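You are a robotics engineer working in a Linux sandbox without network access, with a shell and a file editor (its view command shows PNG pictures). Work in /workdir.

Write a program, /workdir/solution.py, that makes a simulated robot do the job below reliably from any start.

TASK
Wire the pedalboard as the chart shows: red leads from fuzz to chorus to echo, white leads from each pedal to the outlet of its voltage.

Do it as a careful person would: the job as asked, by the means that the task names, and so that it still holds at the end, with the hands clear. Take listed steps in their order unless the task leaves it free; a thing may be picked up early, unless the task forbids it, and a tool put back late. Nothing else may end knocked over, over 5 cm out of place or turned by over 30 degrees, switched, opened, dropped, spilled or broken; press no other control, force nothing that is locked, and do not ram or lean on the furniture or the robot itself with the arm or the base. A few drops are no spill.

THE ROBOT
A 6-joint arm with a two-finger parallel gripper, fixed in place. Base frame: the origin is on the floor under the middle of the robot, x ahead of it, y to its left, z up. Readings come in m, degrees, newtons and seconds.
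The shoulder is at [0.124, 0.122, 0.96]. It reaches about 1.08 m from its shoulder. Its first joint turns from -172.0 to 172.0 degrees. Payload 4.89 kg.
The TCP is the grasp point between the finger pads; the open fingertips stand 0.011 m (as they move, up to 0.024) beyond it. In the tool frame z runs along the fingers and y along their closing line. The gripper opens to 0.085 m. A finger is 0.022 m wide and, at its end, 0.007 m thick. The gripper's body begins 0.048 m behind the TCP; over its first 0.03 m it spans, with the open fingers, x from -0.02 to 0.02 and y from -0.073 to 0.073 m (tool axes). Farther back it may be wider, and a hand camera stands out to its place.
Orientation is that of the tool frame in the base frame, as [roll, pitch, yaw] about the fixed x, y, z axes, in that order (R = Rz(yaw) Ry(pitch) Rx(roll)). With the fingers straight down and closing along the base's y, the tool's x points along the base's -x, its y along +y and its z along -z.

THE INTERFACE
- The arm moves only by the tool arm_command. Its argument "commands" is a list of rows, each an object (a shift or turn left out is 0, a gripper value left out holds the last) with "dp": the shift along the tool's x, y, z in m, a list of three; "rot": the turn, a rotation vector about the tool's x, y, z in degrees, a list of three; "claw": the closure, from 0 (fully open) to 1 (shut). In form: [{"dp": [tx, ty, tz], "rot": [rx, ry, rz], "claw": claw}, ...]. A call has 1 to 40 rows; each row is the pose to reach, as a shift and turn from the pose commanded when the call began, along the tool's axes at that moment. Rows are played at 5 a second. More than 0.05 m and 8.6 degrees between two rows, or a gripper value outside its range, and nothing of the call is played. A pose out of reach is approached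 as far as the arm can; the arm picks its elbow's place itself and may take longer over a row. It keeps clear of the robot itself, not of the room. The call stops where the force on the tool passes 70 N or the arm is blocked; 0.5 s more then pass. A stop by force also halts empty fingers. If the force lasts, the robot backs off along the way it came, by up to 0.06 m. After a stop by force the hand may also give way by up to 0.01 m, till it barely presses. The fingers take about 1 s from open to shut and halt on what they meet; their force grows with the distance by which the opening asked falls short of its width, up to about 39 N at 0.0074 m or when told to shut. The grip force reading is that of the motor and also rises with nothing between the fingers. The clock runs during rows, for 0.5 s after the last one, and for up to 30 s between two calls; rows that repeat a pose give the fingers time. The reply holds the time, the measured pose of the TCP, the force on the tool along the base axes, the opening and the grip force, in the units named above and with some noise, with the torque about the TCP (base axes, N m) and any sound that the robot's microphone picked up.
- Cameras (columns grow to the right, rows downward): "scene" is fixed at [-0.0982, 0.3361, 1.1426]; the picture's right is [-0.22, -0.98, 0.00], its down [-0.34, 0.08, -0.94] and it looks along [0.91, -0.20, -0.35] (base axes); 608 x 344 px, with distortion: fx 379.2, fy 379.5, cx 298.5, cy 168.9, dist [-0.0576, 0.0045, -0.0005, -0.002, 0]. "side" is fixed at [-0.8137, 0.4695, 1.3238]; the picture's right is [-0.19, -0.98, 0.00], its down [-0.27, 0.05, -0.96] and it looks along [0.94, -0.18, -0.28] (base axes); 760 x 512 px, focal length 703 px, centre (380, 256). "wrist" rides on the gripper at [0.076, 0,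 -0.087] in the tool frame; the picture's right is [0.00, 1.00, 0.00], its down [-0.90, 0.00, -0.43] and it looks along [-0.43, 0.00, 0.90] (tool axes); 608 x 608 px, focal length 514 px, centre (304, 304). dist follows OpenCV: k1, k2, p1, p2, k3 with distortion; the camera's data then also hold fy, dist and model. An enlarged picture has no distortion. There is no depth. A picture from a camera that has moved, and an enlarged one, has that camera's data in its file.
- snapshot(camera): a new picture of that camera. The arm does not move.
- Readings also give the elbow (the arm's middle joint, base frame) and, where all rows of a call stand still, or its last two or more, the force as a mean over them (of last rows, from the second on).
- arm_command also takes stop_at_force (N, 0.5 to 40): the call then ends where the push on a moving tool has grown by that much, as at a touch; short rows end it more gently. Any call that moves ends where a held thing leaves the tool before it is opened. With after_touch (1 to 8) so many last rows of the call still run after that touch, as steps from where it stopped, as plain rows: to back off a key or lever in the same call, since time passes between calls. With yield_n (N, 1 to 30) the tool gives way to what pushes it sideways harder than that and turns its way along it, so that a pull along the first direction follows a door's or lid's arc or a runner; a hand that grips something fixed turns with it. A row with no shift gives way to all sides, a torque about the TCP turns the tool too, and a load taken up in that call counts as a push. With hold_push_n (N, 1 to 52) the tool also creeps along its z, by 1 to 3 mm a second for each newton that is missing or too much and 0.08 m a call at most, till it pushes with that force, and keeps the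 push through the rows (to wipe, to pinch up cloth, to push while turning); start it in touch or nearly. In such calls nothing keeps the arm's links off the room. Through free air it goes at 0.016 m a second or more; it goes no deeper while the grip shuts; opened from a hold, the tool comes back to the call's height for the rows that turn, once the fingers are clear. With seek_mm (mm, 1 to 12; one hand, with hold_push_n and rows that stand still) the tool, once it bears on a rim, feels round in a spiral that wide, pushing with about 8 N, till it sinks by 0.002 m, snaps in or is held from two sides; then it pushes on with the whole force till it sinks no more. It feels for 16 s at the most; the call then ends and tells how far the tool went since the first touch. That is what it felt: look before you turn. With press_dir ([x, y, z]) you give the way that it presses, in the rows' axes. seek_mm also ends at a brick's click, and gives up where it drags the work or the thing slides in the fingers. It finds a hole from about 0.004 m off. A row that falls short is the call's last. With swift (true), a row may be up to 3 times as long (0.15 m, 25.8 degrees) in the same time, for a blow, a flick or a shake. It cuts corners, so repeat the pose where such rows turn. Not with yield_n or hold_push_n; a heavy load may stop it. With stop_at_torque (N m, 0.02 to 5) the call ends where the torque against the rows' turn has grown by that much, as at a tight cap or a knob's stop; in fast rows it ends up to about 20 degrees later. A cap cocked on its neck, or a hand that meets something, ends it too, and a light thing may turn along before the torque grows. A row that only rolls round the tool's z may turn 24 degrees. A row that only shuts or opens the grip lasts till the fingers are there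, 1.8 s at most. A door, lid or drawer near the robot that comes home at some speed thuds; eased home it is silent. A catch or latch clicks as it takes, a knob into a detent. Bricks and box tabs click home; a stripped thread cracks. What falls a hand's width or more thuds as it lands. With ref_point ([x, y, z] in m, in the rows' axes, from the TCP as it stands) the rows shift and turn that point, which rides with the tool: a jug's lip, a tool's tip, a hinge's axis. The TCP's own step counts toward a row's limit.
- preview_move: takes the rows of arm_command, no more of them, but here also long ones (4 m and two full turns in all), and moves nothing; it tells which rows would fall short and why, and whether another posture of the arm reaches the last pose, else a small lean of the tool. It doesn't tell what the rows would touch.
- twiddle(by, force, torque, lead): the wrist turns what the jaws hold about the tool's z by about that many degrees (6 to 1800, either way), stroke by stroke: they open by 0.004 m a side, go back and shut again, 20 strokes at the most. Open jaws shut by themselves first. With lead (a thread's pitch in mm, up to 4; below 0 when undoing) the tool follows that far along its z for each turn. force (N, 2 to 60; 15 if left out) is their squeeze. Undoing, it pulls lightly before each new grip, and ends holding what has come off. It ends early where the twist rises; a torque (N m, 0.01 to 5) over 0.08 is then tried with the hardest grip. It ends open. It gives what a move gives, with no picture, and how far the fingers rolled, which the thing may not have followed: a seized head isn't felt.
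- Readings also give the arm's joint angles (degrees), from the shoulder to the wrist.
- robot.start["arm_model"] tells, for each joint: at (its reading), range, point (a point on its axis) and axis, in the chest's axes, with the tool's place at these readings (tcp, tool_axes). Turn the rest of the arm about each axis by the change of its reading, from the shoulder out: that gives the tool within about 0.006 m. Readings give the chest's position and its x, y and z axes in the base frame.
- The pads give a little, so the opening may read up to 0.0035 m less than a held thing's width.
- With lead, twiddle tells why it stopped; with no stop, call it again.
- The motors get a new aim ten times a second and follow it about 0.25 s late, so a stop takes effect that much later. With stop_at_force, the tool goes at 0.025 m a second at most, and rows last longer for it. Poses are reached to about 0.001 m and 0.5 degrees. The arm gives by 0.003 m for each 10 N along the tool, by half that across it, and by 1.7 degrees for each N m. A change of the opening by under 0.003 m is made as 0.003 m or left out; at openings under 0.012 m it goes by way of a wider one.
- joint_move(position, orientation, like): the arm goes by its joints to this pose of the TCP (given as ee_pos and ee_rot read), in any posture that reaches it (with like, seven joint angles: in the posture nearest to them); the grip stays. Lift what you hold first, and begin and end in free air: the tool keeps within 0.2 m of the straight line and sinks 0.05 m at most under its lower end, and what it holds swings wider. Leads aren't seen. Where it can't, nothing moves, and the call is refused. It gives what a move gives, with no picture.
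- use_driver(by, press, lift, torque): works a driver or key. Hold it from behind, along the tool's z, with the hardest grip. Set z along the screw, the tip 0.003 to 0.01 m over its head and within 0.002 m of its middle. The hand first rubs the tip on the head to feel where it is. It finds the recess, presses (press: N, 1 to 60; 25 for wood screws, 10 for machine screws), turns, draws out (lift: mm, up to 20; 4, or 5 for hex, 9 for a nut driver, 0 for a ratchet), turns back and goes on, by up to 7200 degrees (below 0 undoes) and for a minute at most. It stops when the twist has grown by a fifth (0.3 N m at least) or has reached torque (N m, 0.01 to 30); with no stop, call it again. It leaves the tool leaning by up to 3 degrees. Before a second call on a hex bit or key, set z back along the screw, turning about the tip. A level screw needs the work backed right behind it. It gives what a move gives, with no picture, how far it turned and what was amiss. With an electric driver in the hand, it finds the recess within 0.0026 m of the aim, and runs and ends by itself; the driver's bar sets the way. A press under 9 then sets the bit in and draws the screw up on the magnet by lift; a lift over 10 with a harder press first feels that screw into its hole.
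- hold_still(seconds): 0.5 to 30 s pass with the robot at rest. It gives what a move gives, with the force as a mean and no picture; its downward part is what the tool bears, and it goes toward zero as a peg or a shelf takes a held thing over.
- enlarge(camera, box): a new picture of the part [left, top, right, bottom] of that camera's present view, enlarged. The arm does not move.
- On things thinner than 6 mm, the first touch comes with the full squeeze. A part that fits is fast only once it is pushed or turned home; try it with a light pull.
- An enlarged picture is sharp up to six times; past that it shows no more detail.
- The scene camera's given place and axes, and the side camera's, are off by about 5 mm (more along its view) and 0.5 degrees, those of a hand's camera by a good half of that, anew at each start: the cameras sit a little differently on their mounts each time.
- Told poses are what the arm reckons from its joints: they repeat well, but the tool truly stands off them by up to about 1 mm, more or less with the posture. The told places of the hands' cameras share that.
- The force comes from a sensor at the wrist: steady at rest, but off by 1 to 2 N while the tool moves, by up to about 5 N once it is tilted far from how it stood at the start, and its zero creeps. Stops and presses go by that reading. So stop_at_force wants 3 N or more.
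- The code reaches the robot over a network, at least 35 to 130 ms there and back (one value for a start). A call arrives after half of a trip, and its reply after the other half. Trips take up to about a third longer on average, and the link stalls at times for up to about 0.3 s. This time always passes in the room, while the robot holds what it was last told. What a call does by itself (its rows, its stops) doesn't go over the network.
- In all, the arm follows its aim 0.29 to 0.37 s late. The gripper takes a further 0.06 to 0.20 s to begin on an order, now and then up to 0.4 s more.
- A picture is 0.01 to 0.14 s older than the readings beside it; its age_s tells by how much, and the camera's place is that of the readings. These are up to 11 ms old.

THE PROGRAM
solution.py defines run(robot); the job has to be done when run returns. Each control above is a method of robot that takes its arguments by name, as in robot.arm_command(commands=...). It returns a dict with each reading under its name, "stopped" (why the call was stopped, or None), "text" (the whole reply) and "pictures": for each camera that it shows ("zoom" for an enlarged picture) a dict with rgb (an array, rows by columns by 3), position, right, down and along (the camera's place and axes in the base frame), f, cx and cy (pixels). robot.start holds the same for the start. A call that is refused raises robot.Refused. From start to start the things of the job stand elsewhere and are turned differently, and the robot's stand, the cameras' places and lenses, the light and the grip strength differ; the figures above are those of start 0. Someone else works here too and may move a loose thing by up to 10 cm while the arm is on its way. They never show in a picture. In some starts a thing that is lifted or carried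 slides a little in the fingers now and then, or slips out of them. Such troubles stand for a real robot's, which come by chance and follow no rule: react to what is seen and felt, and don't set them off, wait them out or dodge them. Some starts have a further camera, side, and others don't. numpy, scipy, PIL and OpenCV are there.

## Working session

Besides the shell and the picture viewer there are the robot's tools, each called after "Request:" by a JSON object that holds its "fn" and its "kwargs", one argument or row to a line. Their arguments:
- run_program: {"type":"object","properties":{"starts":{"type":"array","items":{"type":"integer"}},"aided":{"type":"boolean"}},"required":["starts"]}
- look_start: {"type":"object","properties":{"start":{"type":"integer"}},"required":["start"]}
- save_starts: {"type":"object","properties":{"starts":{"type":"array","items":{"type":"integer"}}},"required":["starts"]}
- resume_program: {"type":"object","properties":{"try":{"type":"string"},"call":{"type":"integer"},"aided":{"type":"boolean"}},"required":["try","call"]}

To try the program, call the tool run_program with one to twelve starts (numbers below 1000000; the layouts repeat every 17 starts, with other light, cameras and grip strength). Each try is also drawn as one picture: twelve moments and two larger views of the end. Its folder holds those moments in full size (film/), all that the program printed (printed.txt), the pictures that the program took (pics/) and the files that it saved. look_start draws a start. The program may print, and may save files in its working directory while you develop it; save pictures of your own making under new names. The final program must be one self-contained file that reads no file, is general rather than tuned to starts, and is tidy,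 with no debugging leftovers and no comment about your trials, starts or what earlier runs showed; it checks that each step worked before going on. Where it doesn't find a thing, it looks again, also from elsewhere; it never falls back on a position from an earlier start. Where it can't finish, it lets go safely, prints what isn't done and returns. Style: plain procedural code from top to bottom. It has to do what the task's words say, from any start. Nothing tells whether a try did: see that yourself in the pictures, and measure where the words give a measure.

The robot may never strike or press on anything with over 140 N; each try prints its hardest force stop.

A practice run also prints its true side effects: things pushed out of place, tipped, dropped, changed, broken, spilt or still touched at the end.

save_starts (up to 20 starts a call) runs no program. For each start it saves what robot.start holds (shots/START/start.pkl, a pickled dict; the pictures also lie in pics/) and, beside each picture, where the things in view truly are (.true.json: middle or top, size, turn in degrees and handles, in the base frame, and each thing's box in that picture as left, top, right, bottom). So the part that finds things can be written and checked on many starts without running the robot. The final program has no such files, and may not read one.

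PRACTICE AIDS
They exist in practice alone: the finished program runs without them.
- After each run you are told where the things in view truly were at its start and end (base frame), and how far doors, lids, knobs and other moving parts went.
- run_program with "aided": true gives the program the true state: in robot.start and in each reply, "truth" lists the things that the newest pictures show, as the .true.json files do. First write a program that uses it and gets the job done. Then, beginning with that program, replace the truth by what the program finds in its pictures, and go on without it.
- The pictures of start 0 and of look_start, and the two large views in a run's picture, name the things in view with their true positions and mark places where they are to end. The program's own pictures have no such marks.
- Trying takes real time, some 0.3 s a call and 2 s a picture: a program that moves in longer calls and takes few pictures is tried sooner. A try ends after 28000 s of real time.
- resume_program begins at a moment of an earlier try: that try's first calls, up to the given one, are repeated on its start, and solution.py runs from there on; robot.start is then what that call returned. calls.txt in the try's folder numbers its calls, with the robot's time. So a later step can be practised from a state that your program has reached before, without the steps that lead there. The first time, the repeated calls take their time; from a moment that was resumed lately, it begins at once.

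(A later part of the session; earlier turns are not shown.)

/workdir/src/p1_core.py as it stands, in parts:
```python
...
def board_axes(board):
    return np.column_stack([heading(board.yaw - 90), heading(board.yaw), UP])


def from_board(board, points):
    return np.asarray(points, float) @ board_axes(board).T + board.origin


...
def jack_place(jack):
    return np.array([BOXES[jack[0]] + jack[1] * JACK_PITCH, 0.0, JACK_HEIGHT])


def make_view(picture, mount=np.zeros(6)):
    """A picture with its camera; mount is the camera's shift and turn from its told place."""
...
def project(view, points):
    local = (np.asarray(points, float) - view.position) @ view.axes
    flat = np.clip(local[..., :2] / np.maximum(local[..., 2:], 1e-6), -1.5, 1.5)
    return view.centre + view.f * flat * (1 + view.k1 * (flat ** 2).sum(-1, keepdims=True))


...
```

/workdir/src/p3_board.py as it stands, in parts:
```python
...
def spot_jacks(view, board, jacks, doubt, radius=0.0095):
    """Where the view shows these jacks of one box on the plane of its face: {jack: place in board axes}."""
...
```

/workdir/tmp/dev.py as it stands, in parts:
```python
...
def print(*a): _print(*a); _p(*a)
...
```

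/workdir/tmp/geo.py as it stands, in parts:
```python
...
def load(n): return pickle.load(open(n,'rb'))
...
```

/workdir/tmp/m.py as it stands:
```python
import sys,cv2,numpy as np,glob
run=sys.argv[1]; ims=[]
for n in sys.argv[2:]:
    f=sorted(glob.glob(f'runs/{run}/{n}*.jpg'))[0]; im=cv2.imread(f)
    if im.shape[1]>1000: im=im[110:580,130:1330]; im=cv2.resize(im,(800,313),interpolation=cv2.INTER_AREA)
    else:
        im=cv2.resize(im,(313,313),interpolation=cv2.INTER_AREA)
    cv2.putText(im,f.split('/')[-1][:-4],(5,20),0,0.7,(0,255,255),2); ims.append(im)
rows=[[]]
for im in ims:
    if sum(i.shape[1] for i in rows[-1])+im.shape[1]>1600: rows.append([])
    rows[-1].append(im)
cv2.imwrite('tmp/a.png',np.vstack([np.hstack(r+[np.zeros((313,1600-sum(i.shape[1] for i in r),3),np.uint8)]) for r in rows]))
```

Request:
{"fn": "run_program", "kwargs": {
  "starts": [17,29,18,20],
  "aided": true
}}

```text
start 17: the program ran to its end; ended at 644 s after 285 calls; force stops 0; side effects: none; picture: runs/011_start17/film.png
truly, at the start (base frame, m): patch lead middle [0.753, 0.2, 0.743]; patch plug middle [0.606, 0.337, 0.746], turned 49.0 degrees; patch plug middle [0.9, 0.063, 0.746], turned 49.0 degrees; patch lead middle [0.801, 0.083, 0.743]; patch plug middle [0.66, 0.225, 0.746], turned 47.0 degrees; patch plug middle [0.943, -0.06, 0.746], turned 47.0 degrees; power lead middle [0.649, 0.19, 0.742]; power plug middle [0.473, 0.347, 0.746], turned -132.0 degrees; power plug middle [0.825, 0.033, 0.746], turned -132.0 degrees; power lead middle [0.738, 0.045, 0.742]; power plug middle [0.569, 0.209, 0.746], turned -134.0 degrees; power plug middle [0.907, -0.12, 0.746], turned -134.0 degrees; power lead middle [0.579, 0.165, 0.742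]; power plug middle [0.4, 0.319, 0.746], turned -131.0 degrees; power plug middle [0.758, 0.012, 0.746], turned -131.0 degrees
truly, at the end (base frame, m): patch lead middle [0.667, 0.217, 0.763]; patch plug middle [0.659, 0.367, 0.781], turned 160.0 degrees; patch plug middle [0.802, 0.21, 0.781], turned 132.0 degrees; patch lead middle [0.78, 0.111, 0.762]; patch plug middle [0.85, 0.157, 0.781], turned 131.0 degrees; patch plug middle [0.897, 0.105, 0.781], turned -17.0 degrees; power lead middle [0.744, 0.115, 0.759]; power plug middle [0.726, 0.285, 0.781], turned 133.0 degrees; power plug middle [0.918, 0.075, 0.781], turned 127.0 degrees; power lead middle [0.688, 0.149, 0.76]; power plug middle [0.751, 0.258, 0.781], turned 143.0 degrees; power plug middle [0.822, 0.18, 0.781], turned 132.0 degrees; power lead middle [0.571, 0.276, 0.759]; power plug middle [0.63, 0.39, 0.781], turned 87.0 degrees; power plug middle [0.702, 0.311, 0.781], turned 134.0 degrees
1 PLUG -182 -66 95 > fuzz 1 p 3
    at 0.5 [-0.4 -0. ] SNAP Fmax 15
2 SHIFT red 127 -82 -66
3 PLUG 84 -77 -66 > chorus -1 p 3
    at 2.2 [-0.6 -0. ] SNAP Fmax 16
4 PLUG 318 -85 -94 > echo -1 p 3
    at 2.7 [-0.4 -0. ] SNAP Fmax 17
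5 PLUG -126 -107 76 > chorus 1 p 3
    at 0.6 [-0.4  0.1] SNAP Fmax 16
6 PLUG 183 -110 -84 > echo 0 p 3
    at 2.0 [-0.5 -0.3] SNAP Fmax 15
7 PLUG -187 -164 91 > supply 0 p 3
    at 0.6 [-0.5 -0.1] SNAP Fmax 10
8 PLUG -122 -181 93 > supply 1 p 3
    at 0.5 [-0.5  0.2] SNAP Fmax 12
9 PLUG 347 -156 -77 > chorus 0 p 3
    at 2.6 [-0.5 -0.7] SNAP Fmax 14
10 PLUG -317 -232 97 > fuzz 0 p 3
     538.9 -214 -26 61 w 0.0113 [] in row 9: the force on the tool changed by
     546.2 -213 -20 61 w 0.0113 ['ch: [0.0037, 0.0034, 0.0009]'] in row 10: it sank and bears again, or is 
    at 1.3 [-0.4  0.8] SNAP Fmax 11
11 PLUG 168 -172 -85 > supply -1 p 3
    at 2.2 [-0.5 -0.1] SNAP Fmax 10
  gaps [0.1, -0.5, -2.1, -2.5, 2.0, -0.5, 1.8, -0.7, 0.6, -1.4, -0.7, -1.2, 0.5, -0.5, -0.8, -0.9, -1.3, -1.8, 1.1, -0.6]
The pedalboard is wired.

start 29: the program ran to its end; ended at 1310 s after 557 calls; force stops 0; side effects: none; picture: runs/011_start29/film.png
truly, at the start (base frame, m): patch lead middle [0.59, 0.208, 0.743]; patch plug middle [0.448, 0.35, 0.746], turned 46.0 degrees; patch plug middle [0.736, 0.07, 0.746], turned 49.0 degrees; patch lead middle [0.647, 0.123, 0.743]; patch plug middle [0.496, 0.255, 0.746], turned 51.0 degrees; patch plug middle [0.8, -0.008, 0.746], turned 54.0 degrees; power lead middle [0.544, 0.177, 0.742]; power plug middle [0.382, 0.348, 0.746], turned -137.0 degrees; power plug middle [0.706, 0.005, 0.746], turned -137.0 degrees; power lead middle [0.553, 0.063, 0.742]; power plug middle [0.395, 0.239, 0.746], turned -137.0 degrees; power plug middle [0.708, -0.115, 0.746], turned -137.0 degrees; power lead middle [0.45, 0.153, 0.742]; power plug middle [0.293, 0.329, 0.746], turned -136.0 degrees; power plug middle [0.609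, -0.022, 0.746], turned -135.0 degrees
truly, at the end (base frame, m): patch lead middle [0.677, 0.041, 0.76]; patch plug middle [0.74, 0.127, 0.781], turned -179.0 degrees; patch plug middle [0.793, 0.081, 0.781], turned 138.0 degrees; patch lead middle [0.536, 0.173, 0.766]; patch plug middle [0.526, 0.314, 0.781], turned 150.0 degrees; patch plug middle [0.686, 0.174, 0.781], turned 138.0 degrees; power lead middle [0.646, 0.065, 0.759]; power plug middle [0.603, 0.24, 0.781], turned -39.0 degrees; power plug middle [0.816, 0.053, 0.781], turned -51.0 degrees; power lead middle [0.577, 0.104, 0.76]; power plug middle [0.629, 0.216, 0.781], turned 132.0 degrees; power plug middle [0.709, 0.146, 0.781], turned -34.0 degrees; power lead middle [0.449, 0.214, 0.759]; power plug middle [0.495, 0.333, 0.781], turned 107.0 degrees; power plug middle [0.575, 0.264, 0.781], turned -85.0 degrees
2 -84 59 > supply 0 p 3
     788.4 -71 -26 60 w 0.0112 [] in row 9: the force on the tool changed by
     794.4 -68 -21 63 w 0.0112 ['ch: [0.0063, 0.0021, 0.0024]'] in row 10: it sank and bears again, or is 
    at 0.1 [2.9 2.1] SNAP Fmax 11
20 PLUG 110 -212 -101 > chorus 0 p 3
the fingers did not come down on the bare bench
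21 PLUG -228 -158 78 > supply 1 p 3
the fingers did not come down on the bare bench
22 PLUG 244 -209 -95 > chorus 0 p 3
     893.8 71 -28 61 w 0.0112 [] in row 9: the force on the tool changed by
     898.1 74 -22 63 w 0.0112 ['ch: [0.0052, 0.0026, 0.0017]'] in row 10: it sank and bears again, or is 
    at -1.1 [2.7 2.1] SNAP Fmax 12
23 PLUG -261 -152 81 > supply 1 p 3
the fingers did not come down on the bare bench
24 SHIFT white -262 -148 80
25 PLUG -260 -110 74 > supply 1 p 3
     1013.1 -32 -30 61 w 0.0112 [] in row 8: the force on the tool changed by
     1018.3 -30 -24 61 w 0.0112 ['uch: [0.0068, 0.001, 0.0006]'] in row 10: it sank and bears again, or is 
     1023.4 -35 -30 65 w 0.0112 [] in row 8: the force on the tool changed by
     1030.1 -32 -24 61 w 0.0112 ['h: [0.0059, 0.0025, -0.0035]'] in row 10: it sank and bears again, or is 
     1035.0 -35 -30 57 w 0.0112 [] in row 8: the force on the tool changed by
     1041.3 -32 -24 61 w 0.0112 ['ch: [0.0061, 0.0018, 0.0046]'] in row 10: it sank and bears again, or is 
the plug did not go into its jack
26 PLUG -308 -92 74 > supply 1 p 3
     1112.0 -35 -27 61 w 0.0116 [] in row 9: the force on the tool changed by
     1117.9 -32 -21 63 w 0.0116 ['ch: [0.0059, 0.0026, 0.0024]'] in row 10: it sank and bears again, or is 
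    at -0.1 [2.8 2.4] SNAP Fmax 13
27 PLUG -362 -156 83 > fuzz 0 p 3
     1168.6 -214 -27 61 w 0.0112 [] in row 9: the force on the tool changed by
     1174.3 -210 -22 63 w 0.0112 ['uch: [0.006, 0.0019, 0.0021]'] in row 10: it sank and bears again, or is 
    at -0.4 [2.7 1.8] SNAP Fmax 14
28 PLUG 132 -216 -96 > supply -1 p 3
     1230.7 -107 -29 60 w 0.0112 [] in row 9: the force on the tool changed by
     1236.6 -104 -23 63 w 0.0112 ['uch: [0.006, 0.0028, 0.0024]'] in row 10: it sank and bears again, or is 
    at -1.4 [2.8 2.5] SNAP Fmax 12
  board [-0.4  0.4] -0.32
29 PRESS ('fuzz', 0) 0.003080052102101497
    at -2.9 [2.6 0.5] NO SNAP Fmax 12
    at -2.5 [2.6 0.9] NO SNAP Fmax 12
  gaps [3.4, 3.1]
  board [-0.  -0.2] 0.33
  gaps [2.6, 1.8, -0.0, 1.7, 1.9, 1.8, 2.2, 1.9, 1.7, 2.0, 0.4, 0.9, 1.4, 0.7, -0.0, 0.8, -1.5, 0.6, 1.1, 1.1]
The pedalboard is wired.

start 18: the program ran to its end; ended at 675 s after 297 calls; force stops 0; side effects: none; picture: runs/011_start18/film.png
truly, at the start (base frame, m): patch lead middle [0.767, 0.243, 0.743]; patch plug middle [0.624, 0.385, 0.746], turned 48.0 degrees; patch plug middle [0.909, 0.101, 0.746], turned 47.0 degrees; patch lead middle [0.773, 0.186, 0.743]; patch plug middle [0.631, 0.328, 0.746], turned 48.0 degrees; patch plug middle [0.915, 0.044, 0.746], turned 47.0 degrees; power lead middle [0.75, 0.113, 0.744]; power plug middle [0.609, 0.302, 0.746], turned -136.0 degrees; power plug middle [0.885, -0.079, 0.746], turned 36.0 degrees; power lead middle [0.745, 0.132, 0.743]; power plug middle [0.569, 0.285, 0.746], turned -137.0 degrees; power plug middle [0.915, -0.027, 0.746], turned -136.0 degrees; power lead middle [0.66, 0.206, 0.742]; power plug middle [0.509, 0.386, 0.746],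 turned -143.0 degrees; power plug middle [0.809, 0.023, 0.746], turned -148.0 degrees
truly, at the end (base frame, m): patch lead middle [0.69, 0.251, 0.762]; patch plug middle [0.662, 0.399, 0.781], turned 143.0 degrees; patch plug middle [0.825, 0.262, 0.781], turned 58.0 degrees; patch lead middle [0.817, 0.161, 0.762]; patch plug middle [0.879, 0.216, 0.781], turned 139.0 degrees; patch plug middle [0.933, 0.171, 0.781], turned 5.0 degrees; power lead middle [0.779, 0.166, 0.764]; power plug middle [0.768, 0.303, 0.781], turned -41.0 degrees; power plug middle [0.849, 0.235, 0.781], turned 140.0 degrees; power lead middle [0.78, 0.162, 0.758]; power plug middle [0.74, 0.326, 0.781], turned 119.0 degrees; power plug middle [0.957, 0.144, 0.781], turned -28.0 degrees; power lead middle [0.588, 0.297, 0.759]; power plug middle [0.631, 0.418, 0.781], turned 147.0 degrees; power plug middle [0.712, 0.35, 0.781], turned 141.0 degrees
1 PLUG 194 -76 -95 > chorus -1 p 3
    at 0.9 [-0.4 -0.4] SNAP Fmax 14
2 SHIFT red -234 -36 76
3 PLUG -244 -75 71 > fuzz 1 p 3
    at 1.4 [-0.3  0.2] SNAP Fmax 16
4 PLUG 235 -116 -95 > echo -1 p 3
    at 1.0 [-0.2 -0. ] SNAP Fmax 15
5 PLUG -129 -103 73 > chorus 1 p 3
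    at 1.5 [-0.1 -0.2] SNAP Fmax 13
6 PLUG 294 -171 -97 > echo 0 p 3
    at 1.5 [-0.   0.1] SNAP Fmax 13
7 SHIFT white -184 -156 85
     371.6 -141 -175 28 w 0.0117 [] in row 12: the force on the tool changed b
8 PLUG -142 -173 79 > supply 0 p 3
     417.6 -71 -26 61 w 0.0111 [] in row 8: the force on the tool changed by
     424.5 -71 -19 62 w 0.0111 ['ch: [0.0032, 0.0033, 0.0008]'] in row 10: it sank and bears again, or is 
    at 1.7 [0.1 1.4] SNAP Fmax 10
9 PLUG -163 -132 83 > supply 1 p 3
    at 1.5 [-0.1  0.3] SNAP Fmax 12
10 PLUG 319 -236 -124 > chorus 0 p 3
    at 0.8 [-0.2  0.3] SNAP Fmax 10
11 PLUG -286 -118 75 > fuzz 0 p 3
    at 0.8 [0.1 0.2] SNAP Fmax 12
12 PLUG 172 -203 -96 > supply -1 p 3
    at 0.9 [-0.4 -0.2] SNAP Fmax 9
  gaps [-0.7, -0.7, -2.6, -1.3, -0.3, -0.5, -0.2, -0.6, -0.1, -1.4, -1.4, -1.2, -0.1, -0.5, -1.2, -1.9, -2.1, -2.0, 0.4, -1.2]
The pedalboard is wired.

start 20: the program ran to its end; ended at 593 s after 294 calls; force stops 0; side effects: none; picture: runs/011_start20/film.png
truly, at the start (base frame, m): patch lead middle [0.751, 0.204, 0.744]; patch plug middle [0.613, 0.35, 0.746], turned 45.0 degrees; patch plug middle [0.867, 0.042, 0.747], turned 120.0 degrees; patch lead middle [0.865, 0.086, 0.743]; patch plug middle [0.741, 0.242, 0.746], turned 119.0 degrees; patch plug middle [1.0, -0.063, 0.746], turned 43.0 degrees; power lead middle [0.673, 0.177, 0.742]; power plug middle [0.5, 0.337, 0.746], turned -133.0 degrees; power plug middle [0.846, 0.016, 0.746], turned -133.0 degrees; power lead middle [0.745, 0.074, 0.742]; power plug middle [0.563, 0.225, 0.746], turned -130.0 degrees; power plug middle [0.926, -0.077, 0.746], turned -130.0 degrees; power lead middle [0.62, 0.125, 0.742]; power plug middle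 [0.471, 0.307, 0.746], turned -141.0 degrees; power plug middle [0.768, -0.059, 0.746], turned -141.0 degrees; pedalboard middle [0.844, 0.28, 0.781], turned -45.0 degrees
truly, at the end (base frame, m): patch lead middle [0.667, 0.205, 0.759]; patch plug middle [0.66, 0.346, 0.781], turned 136.0 degrees; patch plug middle [0.81, 0.197, 0.781], turned 50.0 degrees; patch lead middle [0.812, 0.13, 0.755]; patch plug middle [0.861, 0.146, 0.781], turned -56.0 degrees; patch plug middle [0.91, 0.032, 0.747], turned 25.0 degrees; power lead middle [0.673, 0.177, 0.742]; power plug middle [0.5, 0.337, 0.746], turned -132.0 degrees; power plug middle [0.846, 0.016, 0.746], turned -132.0 degrees; power lead middle [0.745, 0.074, 0.742]; power plug middle [0.563, 0.225, 0.746], turned -125.0 degrees; power plug middle [0.925, -0.077, 0.746], turned -130.0 degrees; power lead middle [0.62, 0.125, 0.742]; power plug middle [0.471, 0.307, 0.746], turned -141.0 degrees; power plug middle [0.768, -0.059, 0.746], turned -141.0 degrees
07 -60 -314
the lead can't be moved from where it lies
18 SHIFT red -206 -60 -314
the lead can't be moved from where it lies
19 SHIFT red -206 -60 -314
the lead can't be moved from where it lies
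20 SHIFT red -207 -61 -313
the lead can't be moved from where it lies
21 SHIFT red -206 -60 -314
the lead can't be moved from where it lies
22 SHIFT red -206 -60 -314
the lead can't be moved from where it lies
23 SHIFT red -206 -60 -314
the lead can't be moved from where it lies
24 SHIFT red -206 -60 -314
the lead can't be moved from where it lies
25 SHIFT red -206 -60 -314
the lead can't be moved from where it lies
26 SHIFT red -206 -60 -314
the lead can't be moved from where it lies
27 SHIFT red -206 -60 -314
the lead can't be moved from where it lies
28 SHIFT red -207 -62 -312
the lead can't be moved from where it lies
29 SHIFT red -206 -60 -314
the lead can't be moved from where it lies
30 SHIFT red -206 -60 -314
the lead can't be moved from where it lies
31 SHIFT red -206 -60 -314
the lead can't be moved from where it lies
32 SHIFT red -206 -60 -314
the lead can't be moved from where it lies
33 SHIFT red -206 -60 -314
the lead can't be moved from where it lies
34 SHIFT red -206 -60 -314
the lead can't be moved from where it lies
35 SHIFT red -206 -60 -314
the lead can't be moved from where it lies
36 SHIFT red -206 -60 -314
the lead can't be moved from where it lies
37 SHIFT red -206 -60 -314
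the lead can't be moved from where it lies
38 SHIFT red -206 -60 -314
the lead can't be moved from where it lies
39 SHIFT red -208 -60 -313
the lead can't be moved from where it lies
40 SHIFT red -207 -61 -313
the lead can't be moved from where it lies
41 SHIFT red -207 -60 -314
the lead can't be moved from where it lies
42 SHIFT red -207 -60 -314
the lead can't be moved from where it lies
43 SHIFT red -206 -60 -314
the lead can't be moved from where it lies
44 SHIFT red -206 -60 -314
the lead can't be moved from where it lies
45 SHIFT red -207 -62 -313
the lead can't be moved from where it lies
46 SHIFT red -206 -60 -314
the lead can't be moved from where it lies
47 SHIFT red -206 -60 -314
the lead can't be moved from where it lies
48 SHIFT red -207 -61 -313
the lead can't be moved from where it lies
49 SHIFT red -206 -60 -314
the lead can't be moved from where it lies
50 SHIFT red -206 -61 -313
the lead can't be moved from where it lies
Not done: [[('chorus', 1), ('echo', -1)], [('echo', 0), ('supply', 0)], [('chorus', 0), ('supply', 1)], [('fuzz', 0), ('supply', -1)]]
```

```bash
cd /workdir; head -70 runs/011_start29/printed.txt | cut -c1-150; echo; head -32 runs/011_start20/printed.txt | cut -c1-150; python3 tmp/m.py 011_start20 01s 02s 03s 04s 05s 06s 07s 08s
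```

```text
1 PLUG -150 -77 91 > fuzz 1 p 3
     67.2 -177 -48 60 w 0.0124 [] in row 9: the force on the tool changed by
     74.0 -174 -31 63 w 0.0124 ['ch: [0.0141, 0.0109, 0.0025]'] in row 10: it sank and bears again, or is 
     76.1 -174 -30 63 w 0.0124 [] in row 7: the force on the tool changed by
    at -13.2 [3. 3.] NO SNAP Fmax 3
2 PRESS ('fuzz', 1) 0.014542014319423101
    at -8.4 [3.2 0.8] NO SNAP Fmax 7
    at -11.8 [3.  0.9] NO SNAP Fmax 7
  gaps [13.6, 14.5]
3 PRESS ('fuzz', 1) 0.012049603862250787
    at -8.8 [ 2.6 -0.1] NO SNAP Fmax 8
    at -2.0 [2.3 0.2] SNAP Fmax 22
  gaps [10.4, 12.0]
4 SHIFT red 122 -106 -70
5 PLUG 85 -80 -65 > chorus -1 p 3
     227.2 35 -48 60 w 0.0124 [] in row 9: the force on the tool changed by
     233.4 38 -30 62 w 0.0124 ['uch: [0.0136, 0.0112, 0.002]'] in row 10: it sank and bears again, or is 
     235.7 38 -29 62 w 0.0124 [] in row 9: the force on the tool changed by
    at -12.9 [3.  2.3] NO SNAP Fmax 2
6 PRESS ('chorus', -1) 0.012462396196541332
    at -0.5 [2.9 0.1] SNAP Fmax 16
  gaps [0.6, 11.6, 12.5]
7 SHIFT red 135 -49 -89
     299.5 115 -79 30 w 0.0128 [] in row 12: the force on the tool changed b
8 PLUG 116 -77 -89 > echo -1 p 3
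     343.5 177 -47 60 w 0.0124 [] in row 9: the force on the tool changed by
     349.6 180 -36 63 w 0.0124 ['uch: [0.0091, 0.0059, 0.003]'] in row 10: it sank and bears again, or is 
     351.9 180 -36 63 w 0.0124 [] in row 9: the force on the tool changed by
    at -19.2 [2.9 3.4] NO SNAP Fmax 3
9 PRESS ('echo', -1) 0.021264854425098536
    at -18.4 [2.8 1.4] NO SNAP Fmax 5
    at -15.7 [2.8 2. ] NO SNAP Fmax 5
  gaps [0.1, 0.5, 20.9, 21.3]
10 PRESS ('echo', -1) 0.015945918894237753
    at -0.4 [3. 1.] SNAP Fmax 15
  gaps [0.5, 1.1, 14.4, 15.9]
11 SHIFT red -142 -99 75
12 SHIFT red -110 -72 55
     499.7 -6 -100 29 w 0.0036 [] in row 12: the force on the tool changed b
13 SHIFT red -52 -74 34
     537.7 101 -177 29 w 0.0041 [] in row 12: the force on the tool changed b
14 SHIFT red 22 -135 31
     577.1 100 -87 29 w 0.0124 [] in row 12: the force on the tool changed b
15 PLUG 95 -92 10 > chorus 1 p 3
     616.2 107 -47 59 w 0.0124 [] in row 9: the force on the tool changed by
     622.3 110 -34 63 w 0.0124 ['uch: [0.0107, 0.0083, 0.003]'] in row 10: it sank and bears again, or is 
     625.4 110 -32 63 w 0.0124 [] in row 13: the force on the tool changed b
    at -14.2 [2.9 2.8] NO SNAP Fmax 2
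16 PRESS ('chorus', 1) 0.015791689658866192
    at -0.9 [2.6 0.4] SNAP Fmax 15
  gaps [0.5, 0.8, 13.9, 15.8]
17 PLUG 219 -112 -65 > echo 0 p 3
     697.2 216 -28 61 w 0.0112 [] in row 10: the force on the tool changed b
     704.6 217 -23 62 w 0.0112 ['uch: [0.003, 0.0021, 0.0003]'] in row 10: it sank and bears again, or is 
    at -1.5 [3.8 1.1] SNAP Fmax 17
18 SHIFT white -207 -72 75
19 PLUG -102 -84 59 > supply 0 p 3
     788.4 -71 -26 60 w 0.0112 [] in row 9: the force on the tool changed by
     794.4 -68 -21 63 w 0.0112 ['ch: [0.0063, 0.0021, 0.0024]'] in row 10: it sank and bears again, or is 
    at 0.1 [2.9 2.1] SNAP Fmax 11
20 PLUG 110 -212 -101 > chorus 0 p 3
the fingers did not come down on the bare bench
21 PLUG -228 -158 78 > supply 1 p 3
the fingers did not come down on the bare bench
22 PLUG 244 -209 -95 > chorus 0 p 3
     893.8 71 -28 61 w 0.0112 [] in row 9: the force on the tool changed by
     898.1 74 -22 63 w 0.0112 ['ch: [0.0052, 0.0026, 0.0017]'] in row 10: it sank and bears again, or is 
    at -1.1 [2.7 2.1] SNAP Fmax 12
23 PLUG -261 -152 81 > supply 1 p 3
the fingers did not come down on the bare bench

1 PLUG 176 -75 -104 > chorus -1 p 3
     71.5 35 -41 61 w 0.0125 [] in row 11: the force on the tool changed b
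     76.0 35 -28 60 w 0.0125 [] in row 20: the force on the tool changed b
    at -11.4 [0.1 0.2] NO SNAP Fmax 5
2 PRESS ('chorus', -1) 0.011727604532737204
    at 1.3 [-0.1  0.3] SNAP Fmax 14
  gaps [12.3, 11.7]
3 PLUG -249 -44 54 > fuzz 1 p 11
    at 1.8 [-0.2 -0.7] SNAP Fmax 13
4 PLUG 321 -97 -95 > echo -1 p 3
the fingers did not come down on the bare bench
5 PLUG -62 -67 88 > chorus 1 p 3
    at 2.5 [ 0.1 -0. ] SNAP Fmax 12
6 SHIFT red -206 -60 -314
the lead can't be moved from where it lies
7 SHIFT red -206 -59 -315
the lead can't be moved from where it lies
8 SHIFT red -206 -60 -314
the lead can't be moved from where it lies
9 SHIFT red -206 -60 -314
the lead can't be moved from where it lies
10 SHIFT red -206 -60 -314
the lead can't be moved from where it lies
11 SHIFT red -206 -60 -314
the lead can't be moved from where it lies
12 SHIFT red -206 -60 -314
the lead can't be moved from where it lies
13 SHIFT red -207 -61 -313
the lead can't be moved from where it lies
14 SHIFT red -206 -60 -314
the lead can't be moved from where it lies
15 SHIFT red -208 -60 -313
```

View /workdir/tmp/a.png

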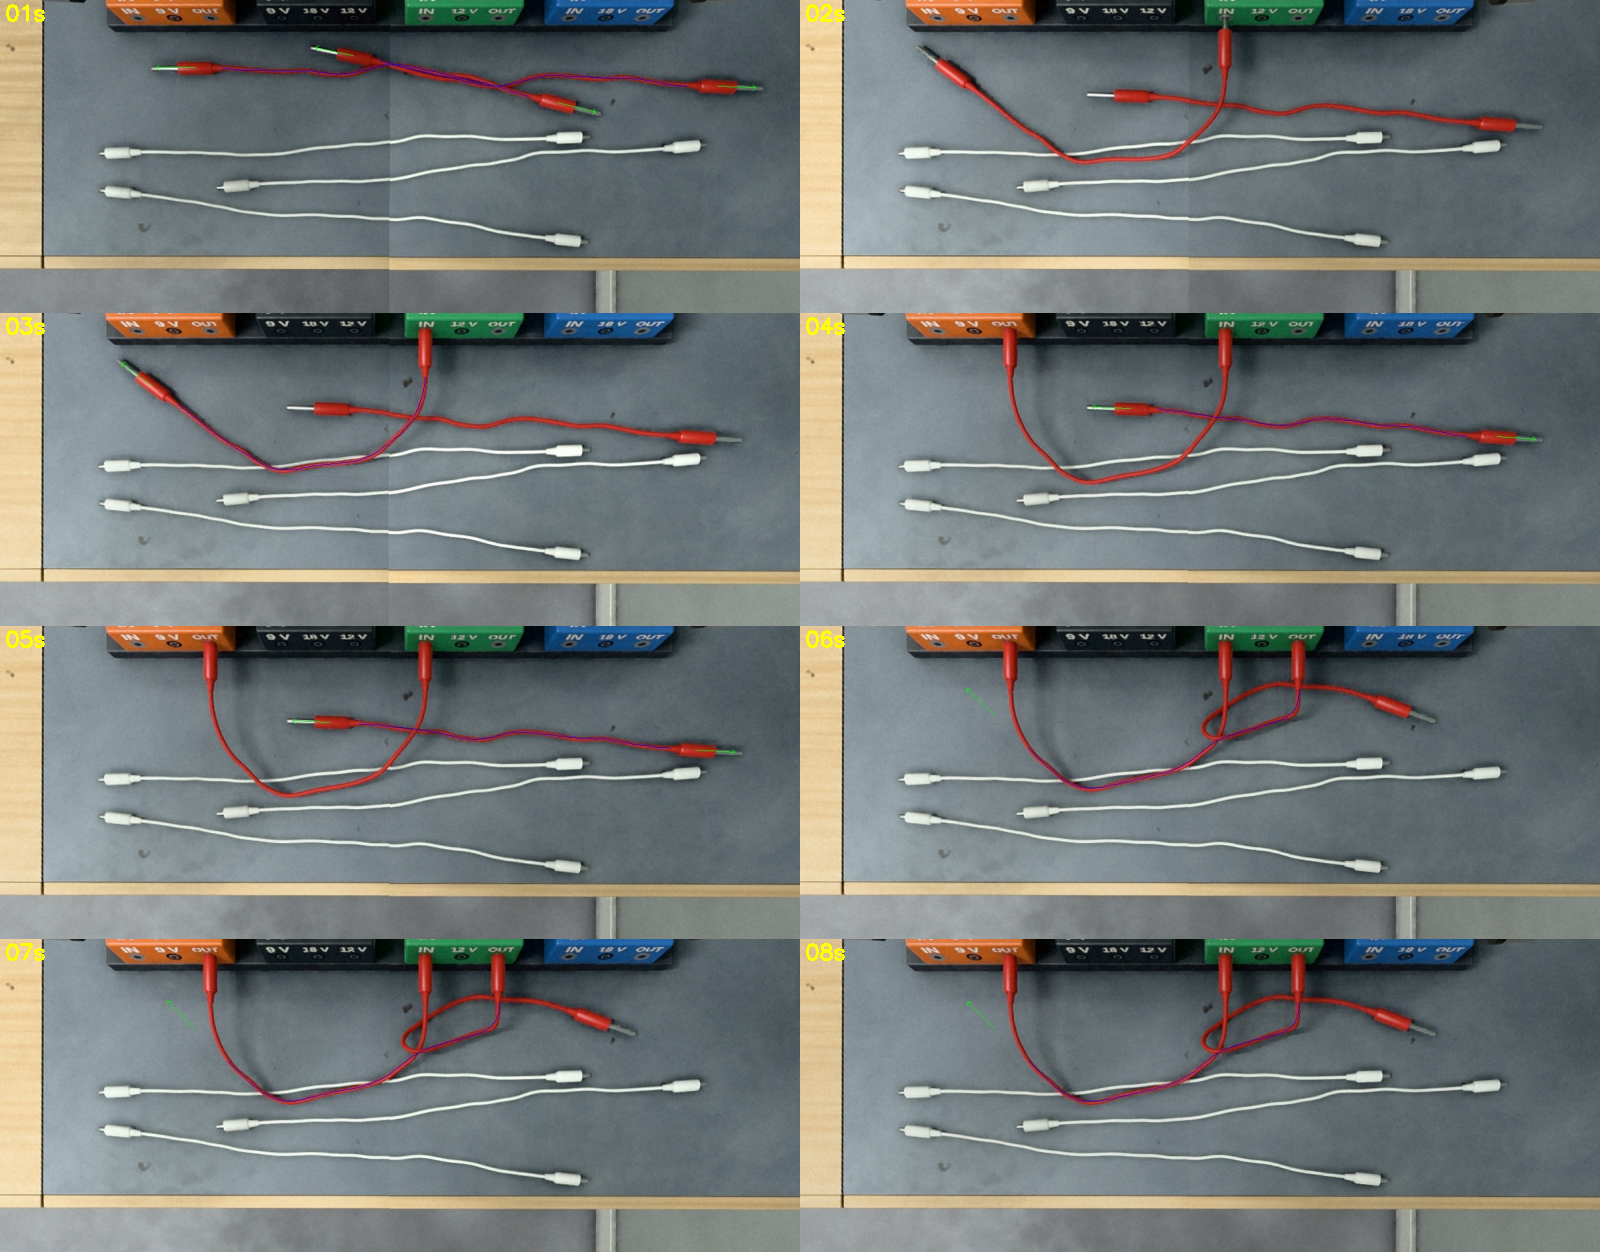

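```bash
cd /workdir && for r in 17 18 20 29; do echo $r; grep "bench" runs/011_start$r/moves.txt | awk '{printf "%s ", $2}'; echo; done; sed -n 14,62p runs/011_start29/moves.txt | cut -c1-190
```

```text
17
-0.0 1.8 -0.3 -0.2 -0.0 -0.2 0.2 0.1 -0.2 -0.1 -0.0 
18
-0.1 -0.0 -0.0 -0.0 -0.0 0.1 2.9 0.3 0.4 0.1 0.1 -0.0 
20
-0.2 -0.1 fingers -0.1 
29
1.8 1.8 1.8 1.2 1.8 2.0 1.8 1.9 4.2 1.8 1.9 1.9 1.4 fingers fingers 1.8 fingers 1.8 1.8 1.7 1.7 1.8 
35.3 [ -12.  -178.1  497.1] [ 48.4 -10.1   7.8] F[-0.2 -0.5 -1.2] w0.0852 [] 
37.4 [  12.8 -178.2  497. ] [ 48.6 -10.   -7.7] F[ 0.9  0.4 -0.5] w0.0852 [] 
  board [-0.  0.] 0.0
--- round 1 t=37.4
  gaps []
  ends [('fuzz', 1), ('chorus', -1)] [([-250, -34], 86, True, 153), ([134, -54], 270, True, 153), ([233, -70], -86, True, 155), ([-152, -73], 90, True, 155)]
43.9 [-192.8  -74.4  148.7] [138.9  -8.    0.2] F[ 0.6 -0.2  0.2] w0.0405 [] 
1 PLUG -150 -77 91 > fuzz 1 p 3
46.4 [-151.   -77.4   84.2] [139.3   3.   -0.2] F[-0.1 -0.2 -0.1] w0.0245 [] 
49.4 [-150.9  -77.3   32.9] [139.3   3.   -0.2] F[-0.5 -0.2 -0.2] w0.0245 [] 
51.1 [-151.1  -77.4   26.3] [139.2   3.    0.3] F[-0.5 -0.2  0.2] w0.0245 [] stopped in row 6: the force on the tool changed by as much as was aske
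52.1 [-150.8  -77.3   27.2] [139.3   3.   -0.2] F[-0.7 -0.1  0. ] w0.0245 [] 
54.1 [-150.8  -77.3   27.3] [139.3   3.   -0.2] F[-0.6 -0.   0.3] w0.0124 [] 
   bench 1.8 width 0.0124 41.9
62.7 [-176.7  -64.7   82.5] [49.   2.8 -0. ] F[-0.6 -0.4 -0.5] w0.0124 [] 
64.9 [-177.1  -57.5   60. ] [48.5  3.3  0.1] F[-0.4  0.2 -0.1] w0.0124 [] 
67.2 [-177.4  -48.2   60. ] [48.5  3.   0.1] F[-0.7 -1.4 -0.7] w0.0124 [] stopped in row 9: the force on the tool changed by as much as was aske
     67.2 -177 -48 60 w 0.0124 [] in row 9: the force on the tool changed by
74.0 [-174.1  -30.7   63. ] [48.   1.9 -0.4] F[ 0.6 -2.9 -0.9] w0.0124 ['the tool went since the first touch: [0.0141, 0.0109, 0.0025]'] stopped in row 10: it sank and bears again, or is hel
     74.0 -174 -31 63 w 0.0124 ['ch: [0.0141, 0.0109, 0.0025]'] in row 10: it sank and bears again, or is 
76.1 [-174.   -30.4   63. ] [48.1  1.6 -0.4] F[ 0.3 -2.6 -1. ] w0.0124 [] stopped in row 7: the force on the tool changed by as much as was aske
     76.1 -174 -30 63 w 0.0124 [] in row 7: the force on the tool changed by
77.0 [-174.   -30.4   63. ] [48.2  1.6 -0.4] F[ 0.4 -1.7 -0.6] w0.0124 [] 
    at -13.2 [3. 3.] NO SNAP Fmax 3
78.6 [-174.   -30.4   63. ] [48.2  1.6 -0.4] F[-0.2 -0.8 -0.3] w0.0231 [] 
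81.4 [-174.4  -31.   112.3] [48.2  1.6 -0.4] F[ 0.2  0.1 -0.6] w0.0231 [] 
82.3 [-174.6  -31.5  150.9] [48.2  1.6 -0.4] F[-0.5 -0.2 -0.4] w0.0231 [] 
85.9 [ -13.9 -180.6  496.7] [48.3 -9.9  7.6] F[-0.4 -0.3 -0.8] w0.0852 [] 
87.9 [  13.3 -178.1  497.3] [48.8 -9.8 -7.6] F[ 0.3  0.4 -0.6] w0.0852 [] 
  board [-0.1  0. ] 0.14
--- round 2 t=87.9
92.2 [-176.9   21.5  182.2] [48.5 -8.1 -0.2] F[ 0.5 -0.6 -0.4] w0.0399 [] 
2 PRESS ('fuzz', 1) 0.014542014319423101
94.6 [-177.1  -33.2   99.3] [48.7  2.8  0.2] F[-0.8 -0.4  0.4] w0.024 [] 
97.9 [-177.2  -33.1   59.4] [48.7  3.3  0.2] F[ 0.1 -0.   0. ] w0.024 [] 
99.9 [-174.5  -33.2   60.1] [48.4  3.4 -0.5] F[ 5.1 -0.4  1.8] w0.0128 [] 
102.9 [-174.2  -27.    60.2] [48.4  3.  -0.7] F[4.2 4.1 0.6] w0.0124 [] stopped in row 12: the force on the tool changed by as much as was ask
103.9 [-174.   -27.    60.2] [48.5  3.1 -0.6] F[7.3 0.4 1.2] w0.0124 [] 
    at -8.4 [3.2 0.8] NO SNAP Fmax 7
107.8 [-174.3  -40.5   59.7] [48.3  3.5 -0.5] F[6.5 2.9 0.5] w0.0128 [] 
112.3 [-174.2  -30.3   60.3] [48.5  2.6 -0.5] F[ 0.7  0.3 -0.4] w0.0124 [] stopped in row 19: the force on the tool changed by as much as was ask
113.3 [-174.2  -30.3   60.3] [48.5  2.6 -0.5] F[ 0.1  1.2 -0.3] w0.0124 [] 
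    at -11.8 [3.  0.9] NO SNAP Fmax 7
114.8 [-174.1  -30.4   60.3] [48.5  2.6 -0.5] F[-0.5 -0.6 -0.3] w0.0231 [] 
117.6 [-174.3  -30.8  109.7] [48.5  2.6 -0.5] F[-0.4 -0.  -0.7] w0.0231 [] 
  gaps [13.6, 14.5]
118.8 [-174.3  -30.1  151.5] [48.5  2.7 -0.6] F[-0.2 -0.1 -0.4] w0.0231 [] 
122.3 [ -12.9 -178.2  497. ] [ 48.4 -10.1   7.7] F[-0.2 -0.5 -0.9] w0.0852 [] 
124.3 [  12.7 -178.2  496.9] [ 48.9 -10.   -7.8] F[ 0.2  0.2 -0.4] w0.0852 [] 
```

```bash
cd /workdir && awk '/^1 PLUG/,/^2 PRESS/' runs/011_start20/moves.txt | cut -c1-170 | head -24;  awk '/^4 PLUG/,/^--- round 5/' runs/011_start20/moves.txt | cut -c1-170; awk '/^20 PLUG/,/^--- round 21/' runs/011_start29/moves.txt | cut -c1-170; ls runs/011_start29/pics | head -20; python3 - <<'EOF'
import pickle,numpy as np
for r in (17,18,20,29):
    d=pickle.load(open(f'runs/011_start{r}/01s.pkl','rb'))
    print(r, (d['mount'][:3]*1000).round(2), np.degrees(d['mount'][3:]).round(2), d['board'], [ (t.get('name'),t.get('middle')) for t in (d['truth'] or []) if 'board' in str(t.get('name'))])
EOF
```

```text
1 PLUG 176 -75 -104 > chorus -1 p 3
48.7 [176.4 -75.8  84.5] [-58.4   3.   -0.2] F[ 0.1 -0.6  0.5] w0.024 [] 
51.8 [176.9 -74.9  33. ] [-58.8   3.2   0.1] F[0.2 0.6 0.7] w0.024 [] 
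53.9 [176.5 -75.1  24.3] [-58.8   3.1   0. ] F[ 0.5 -0.2  0.7] w0.024 [] stopped in row 7: the force on the tool changed by as much as was aske
55.0 [176.9 -75.1  25.3] [-58.3   2.7   0.3] F[-0.4 -0.6  0.8] w0.024 [] 
56.8 [176.9 -75.1  25.4] [-58.3   2.7   0.3] F[ 0.1 -0.   0.5] w0.0125 [] 
   bench -0.2 width 0.0125 36.0
66.5 [ 34.4 -64.4  81.6] [45.4  2.8 -0.1] F[ 0.1 -0.1 -0.7] w0.0125 [] 
68.7 [ 35.  -57.3  60.6] [45.4  2.8  0. ] F[0.5 0.5 0.5] w0.0125 [] 
71.5 [ 35.  -41.1  61. ] [45.4  2.9 -0. ] F[ 1.4 -0.   0.2] w0.0125 [] stopped in row 11: the force on the tool changed by as much as was ask
     71.5 35 -41 61 w 0.0125 [] in row 11: the force on the tool changed b
76.0 [ 35.1 -28.2  60.3] [45.3  3.2 -0.1] F[ 1.4  4.2 -1.4] w0.0125 [] stopped in row 20: the force on the tool changed by as much as was ask
     76.0 35 -28 60 w 0.0125 [] in row 20: the force on the tool changed b
77.0 [ 35.1 -28.2  60.3] [45.3  3.1 -0.1] F[ 0.8 -0.3  0.5] w0.0125 [] 
    at -11.4 [0.1 0.2] NO SNAP Fmax 5
78.5 [ 35.1 -28.2  60.3] [45.3  3.1 -0.1] F[-0.1 -1.1 -0.4] w0.023 [] 
81.3 [ 35.4 -28.4 110.8] [45.3  3.1 -0.1] F[ 0.4  0.1 -1.2] w0.023 [] 
82.3 [ 35.3 -28.3 150.5] [45.3  3.2 -0.1] F[ 0.2  0.4 -0.3] w0.023 [] 
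85.7 [ -12.2 -178.   496.8] [45.3 -9.9  7.6] F[ 0.5  0.2 -0.8] w0.0851 [] 
87.8 [  12.6 -178.9  496.9] [ 45.2 -10.3  -7.5] F[0.4 0.6 0.7] w0.0851 [] 
  board [-0.3  0.1] -0.06
--- round 2 t=87.8
91.8 [ 35.   22.6 182.6] [45.2 -7.9  0.2] F[0.4 0.4 0.3] w0.0403 [] 
2 PRESS ('chorus', -1) 0.011727604532737204
4 PLUG 321 -97 -95 > echo -1 p 3
177.2 [322.3 -96.9  85.1] [-49.5   2.9   0.5] F[0.8 0.1 0. ] w0.0192 [] 
180.3 [322.9 -97.3  33. ] [-48.9   2.8  -0.3] F[0.6 0.3 1.1] w0.0192 [] 
181.8 [323.  -97.2  28.9] [-49.    2.9  -0.3] F[0.9 0.6 1.1] w0.0192 [] stopped in row 4: the force on the tool changed by as much as was aske
the fingers did not come down on the bare bench
183.4 [321.9 -97.8 149.6] [-49.    2.9  -0.2] F[ 0.4 -0.6  0.6] w0.0192 [] 
187.9 [ -14.6 -178.   496.2] [ 45.1 -10.    7.1] F[ 1.8  0.9 -0.9] w0.0851 [] 
189.8 [  13.  -178.4  497.1] [45.  -9.9 -7.4] F[0.2 0.4 0.6] w0.0851 [] 
  board [-0.1 -0. ] -0.01
--- round 5 t=189.8
20 PLUG 110 -212 -101 > chorus 0 p 3
819.2 [ 106.2 -210.9   84.8] [-52.3   2.8   0.1] F[ 0.2  0.1 -0.2] w0.0177 [] 
822.3 [ 105.6 -211.3   32.5] [-52.8   3.3   0.2] F[0.2 0.1 0. ] w0.0177 [] 
824.0 [ 105.9 -211.2   27.8] [-52.7   3.    0. ] F[ 0.2 -0.1  1.1] w0.0177 [] stopped in row 6: the force on the tool changed by as much as was aske
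the fingers did not come down on the bare bench
825.6 [ 105.8 -211.1  150.4] [-52.7   3.1   0. ] F[ 0.6 -0.2 -0.4] w0.0177 [] 
830.3 [ -12.6 -177.7  497.8] [ 48.6 -10.4   7.7] F[ 0.1 -0.4 -1.3] w0.0852 [] 
832.4 [  13.5 -177.8  496.1] [48.5 -9.6 -7.3] F[ 0.7  0.5 -0.3] w0.0852 [] 
  board [-0.1 -0.3] 0.18
--- round 21 t=832.4
000_scene.json
000_scene.png
000_side.json
000_side.png
000_wrist.json
000_wrist.png
001_scene.json
001_scene.png
003_wrist.json
003_wrist.png
006_wrist.json
006_wrist.png
008_wrist.json
008_wrist.png
011_wrist.json
011_wrist.png
014_wrist.json
014_wrist.png
018_wrist.json
018_wrist.png
17 [-1.61 -0.11 -1.44] [ 0.05 -0.12 -0.03] (array([0.78409593, 0.24061891, 0.740061  ]), np.float64(42.40799741997422)) []
18 [-0.95 -0.19 -0.63] [ 0.06  0.04 -0.1 ] (array([0.80297263, 0.29060942, 0.73997704]), np.float64(49.85258966321257)) []
20 [-0.44  2.61 -4.62] [-0.12  0.06  0.07] (array([0.79002444, 0.22755735, 0.73965138]), np.float64(45.26735715393038)) []
29 [-1.58 -2.46 -0.17] [ 0.   -0.1   0.35] (array([0.66388397, 0.20651194, 0.73880408]), np.float64(48.66444532888566)) []
```

```bash
cd /workdir && cat runs/011_start29/pics/008_wrist.json; ls runs/011_start29/pics | sed -n 20,32p; cat > tmp/t9.py <<'EOF'
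import sys,pickle,json,glob
from PIL import Image
exec(''.join(open(f).read() for f in sorted(glob.glob('src/p*.py'))))
np.set_printoptions(suppress=True,linewidth=200)
def load(f):
    d=json.load(open(f[:-4]+'.json')); d['rgb']=np.array(Image.open(f).convert('RGB')); return d
for run in sys.argv[1:]:
    d=pickle.load(open(f'runs/{run}/01s.pkl','rb'))
    board=Record(origin=d['board'][0],yaw=d['board'][1]); mount=d['mount']
    fs=sorted(glob.glob(f'runs/{run}/pics/*wrist.png'))[2:9]
    S=[]
    for f,box in zip(fs,"chorus echo chorus chorus supply supply fuzz".split()):
        p=load(f); v=make_view(p,mount)
        found=spot_jacks(v,board,[(box,k) for k in (-1,0,1)],0.008)
        print(f[-13:],box,{j[1]:((pl-jack_place(j))[[0,2]]*1000).round(2).tolist() for j,pl in found.items()})
        S+=[(p,j,project(v,from_board(board,pl))) for j,pl in found.items()]
    def misses(x):
        b=Record(origin=board.origin+board_axes(board)@x[:3],yaw=board.yaw+np.degrees(x[3]))
        return np.ravel([project(make_view(p,x[4:]),from_board(b,jack_place(j)))-px for p,j,px in S])
    for s in (1.5,0.5,0.15):
        fit=least_squares(lambda x:np.r_[misses(x)/s,x[4:7]/0.002,x[7:]/0.004,(board.origin[2]+x[2]-0.74)/0.0007],np.r_[np.zeros(4),mount],x_scale=0.001,loss='soft_l1')
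        print(s,'x',(fit.x*1000).round(2),'rms px',misses(fit.x).std().round(2),'sd',(np.sqrt(np.diag(np.linalg.inv(fit.jac.T@fit.jac)))*1000).round(2))
EOF
python3 tmp/t9.py 011_start29 011_start20 011_start17 011_start18
```

```text
{"position": [0.7731, -0.0855, 0.8926], "right": [-0.9485, 0.3169, 0.0015], "down": [0.1802, 0.5358, 0.8249], "along": [0.2606, 0.7827, -0.5653], "f": 514.1, "cx": 304.0, "cy": 304.0, "age_s": 0.107}018_wrist.png
021_wrist.json
021_wrist.png
024_wrist.json
024_wrist.png
028_zoom.json
028_zoom.png
031_zoom.json
031_zoom.png
034_zoom.json
034_zoom.png
043_wrist.json
043_wrist.png
006_wrist.png chorus {-1: [0.06, -0.15], 0: [0.1, 0.06], 1: [0.12, 0.25]}
008_wrist.png echo {-1: [-1.58, -1.04], 0: [-1.24, -0.9], 1: [-1.03, -0.8]}
011_wrist.png chorus {-1: [0.31, 0.72], 0: [-0.09, 1.09], 1: [-0.53, 1.34]}
014_wrist.png chorus {-1: [-0.34, -0.11], 0: [-0.26, 0.07], 1: [-0.22, 0.25]}
018_wrist.png supply {-1: [-3.96, -5.81], 0: [-2.56, -5.6], 1: [-1.26, -5.37]}
021_wrist.png supply {-1: [-0.53, -0.8], 0: [-0.33, -0.64], 1: [-0.15, -0.47]}
024_wrist.png fuzz {-1: [0.8, -0.59], 0: [0.86, -0.43], 1: [1.02, -0.26]}
1.5 x [ 3.48 -2.21  1.36  5.95 -5.82 -1.75 -1.98  2.26  0.49  3.2 ] rms px 0.32 sd [0.5  0.36 0.64 1.47 0.76 0.82 0.93 3.41 3.14 3.63]
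0.5 x [ 3.55 -2.24  1.61  5.71 -6.38 -1.39 -2.39  3.21  2.91  6.16] rms px 0.18 sd [0.17 0.14 0.44 0.52 0.34 0.42 0.41 1.6  1.56 1.56]
0.15 x [ 3.55 -2.22  1.69  5.64 -6.48 -1.27 -2.5   3.44  3.41  6.63] rms px 0.17 sd [0.05 0.07 0.18 0.19 0.11 0.15 0.16 0.54 0.51 0.57]
006_wrist.png chorus {-1: [0.2, -0.08], 0: [0.15, 0.02], 1: [0.11, 0.07]}
008_wrist.png echo {-1: [0.1, -0.33], 0: [0.02, -0.19], 1: [-0.09, -0.14]}
011_wrist.png chorus {-1: [0.03, -0.07], 0: [-0.12, 0.07], 1: [-0.2, 0.01]}
014_wrist.png chorus {-1: [0.05, 0.01], 0: [0.0, 0.11], 1: [-0.05, 0.19]}
018_wrist.png supply {-1: [-0.13, -0.1], 0: [-0.14, -0.01], 1: [-0.15, 0.09]}
022_wrist.png supply {-1: [0.19, -0.04], 0: [0.1, 0.04], 1: [0.03, 0.13]}
025_wrist.png fuzz {-1: [0.06, -0.14], 0: [-0.04, -0.02], 1: [-0.07, -0.02]}
1.5 x [ 0.   -0.01  0.   -0.   -0.45  2.6  -4.65 -2.    0.99  1.25] rms px 0.25 sd [0.49 0.36 0.72 1.58 0.73 0.85 1.01 3.31 3.01 3.19]
0.5 x [ 0.01 -0.    0.   -0.11 -0.76  2.53 -4.97 -2.4   2.49  2.58] rms px 0.19 sd [0.18 0.13 0.46 0.6  0.34 0.41 0.43 1.59 1.48 1.63]
0.15 x [-0.04  0.01  0.08  0.06 -0.8   2.57 -5.08 -2.47  2.85  2.73] rms px 0.2 sd [0.06 0.05 0.21 0.27 0.12 0.15 0.18 0.57 0.49 0.64]
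006_wrist.png chorus {-1: [-1.11, -1.65], 0: [-1.05, -1.35], 1: [-1.06, -1.49]}
008_wrist.png echo {-1: [-0.29, -0.12], 0: [-0.45, -0.13]}
011_wrist.png chorus {0: [-0.18, 0.24], 1: [-0.17, 0.19]}
013_wrist.png chorus {-1: [0.18, -0.12], 0: [0.11, -0.06], 1: [0.1, -0.14]}
017_wrist.png supply {1: [-0.16, 0.09]}
020_wrist.png supply {-1: [0.02, -0.15], 0: [0.06, -0.18], 1: [0.07, -0.18]}
024_wrist.png fuzz {1: [0.58, -0.12]}
1.5 x [ 0.05 -0.07 -0.04  0.21 -1.11 -0.23 -1.56  0.24 -4.52 -1.27] rms px 0.37 sd [0.59 0.41 0.63 3.04 0.73 0.69 0.79 2.1  2.04 2.28]
0.5 x [ 0.05 -0.09  0.13  0.76 -0.99 -0.13 -1.62  0.17 -5.11 -1.63] rms px 0.38 sd [0.22 0.14 0.5  1.26 0.28 0.43 0.43 0.87 0.72 0.99]
0.15 x [ 0.02 -0.1   0.21  1.16 -0.93 -0.09 -1.6   0.07 -5.22 -1.76] rms px 0.4 sd [0.08 0.05 0.26 0.6  0.11 0.21 0.22 0.31 0.25 0.39]
006_wrist.png chorus {-1: [0.2, 0.23], 0: [0.18, 0.15], 1: [0.16, 0.02]}
008_wrist.png echo {-1: [0.14, 0.14], 0: [0.08, 0.05], 1: [-0.02, -0.09]}
011_wrist.png chorus {-1: [-0.0, 0.08], 0: [0.01, 0.06], 1: [0.14, -0.15]}
014_wrist.png chorus {-1: [-0.14, 0.08], 0: [-0.15, 0.01], 1: [-0.15, -0.07]}
018_wrist.png supply {-1: [0.07, 0.08], 0: [-0.02, -0.04], 1: [-0.06, -0.19]}
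022_wrist.png supply {-1: [0.03, -0.03], 0: [-0.01, -0.12], 1: [-0.03, -0.2]}
025_wrist.png fuzz {-1: [0.03, 0.1], 0: [-0.0, 0.11], 1: [0.06, -0.02]}
1.5 x [-0.   -0.    0.   -0.   -0.95 -0.19 -0.62  1.06  0.77 -1.81] rms px 0.21 sd [0.48 0.35 0.61 1.5  0.72 0.74 0.88 3.07 3.04 3.26]
0.5 x [ 0.02 -0.01 -0.05  0.04 -1.25 -0.03 -0.71  2.09  2.17 -3.41] rms px 0.15 sd [0.16 0.12 0.42 0.53 0.33 0.39 0.4  1.57 1.52 1.52]
0.15 x [ 0.02 -0.01 -0.04  0.03 -1.3   0.02 -0.75  2.3   2.47 -3.69] rms px 0.15 sd [0.05 0.04 0.18 0.19 0.11 0.14 0.15 0.54 0.49 0.53]
```

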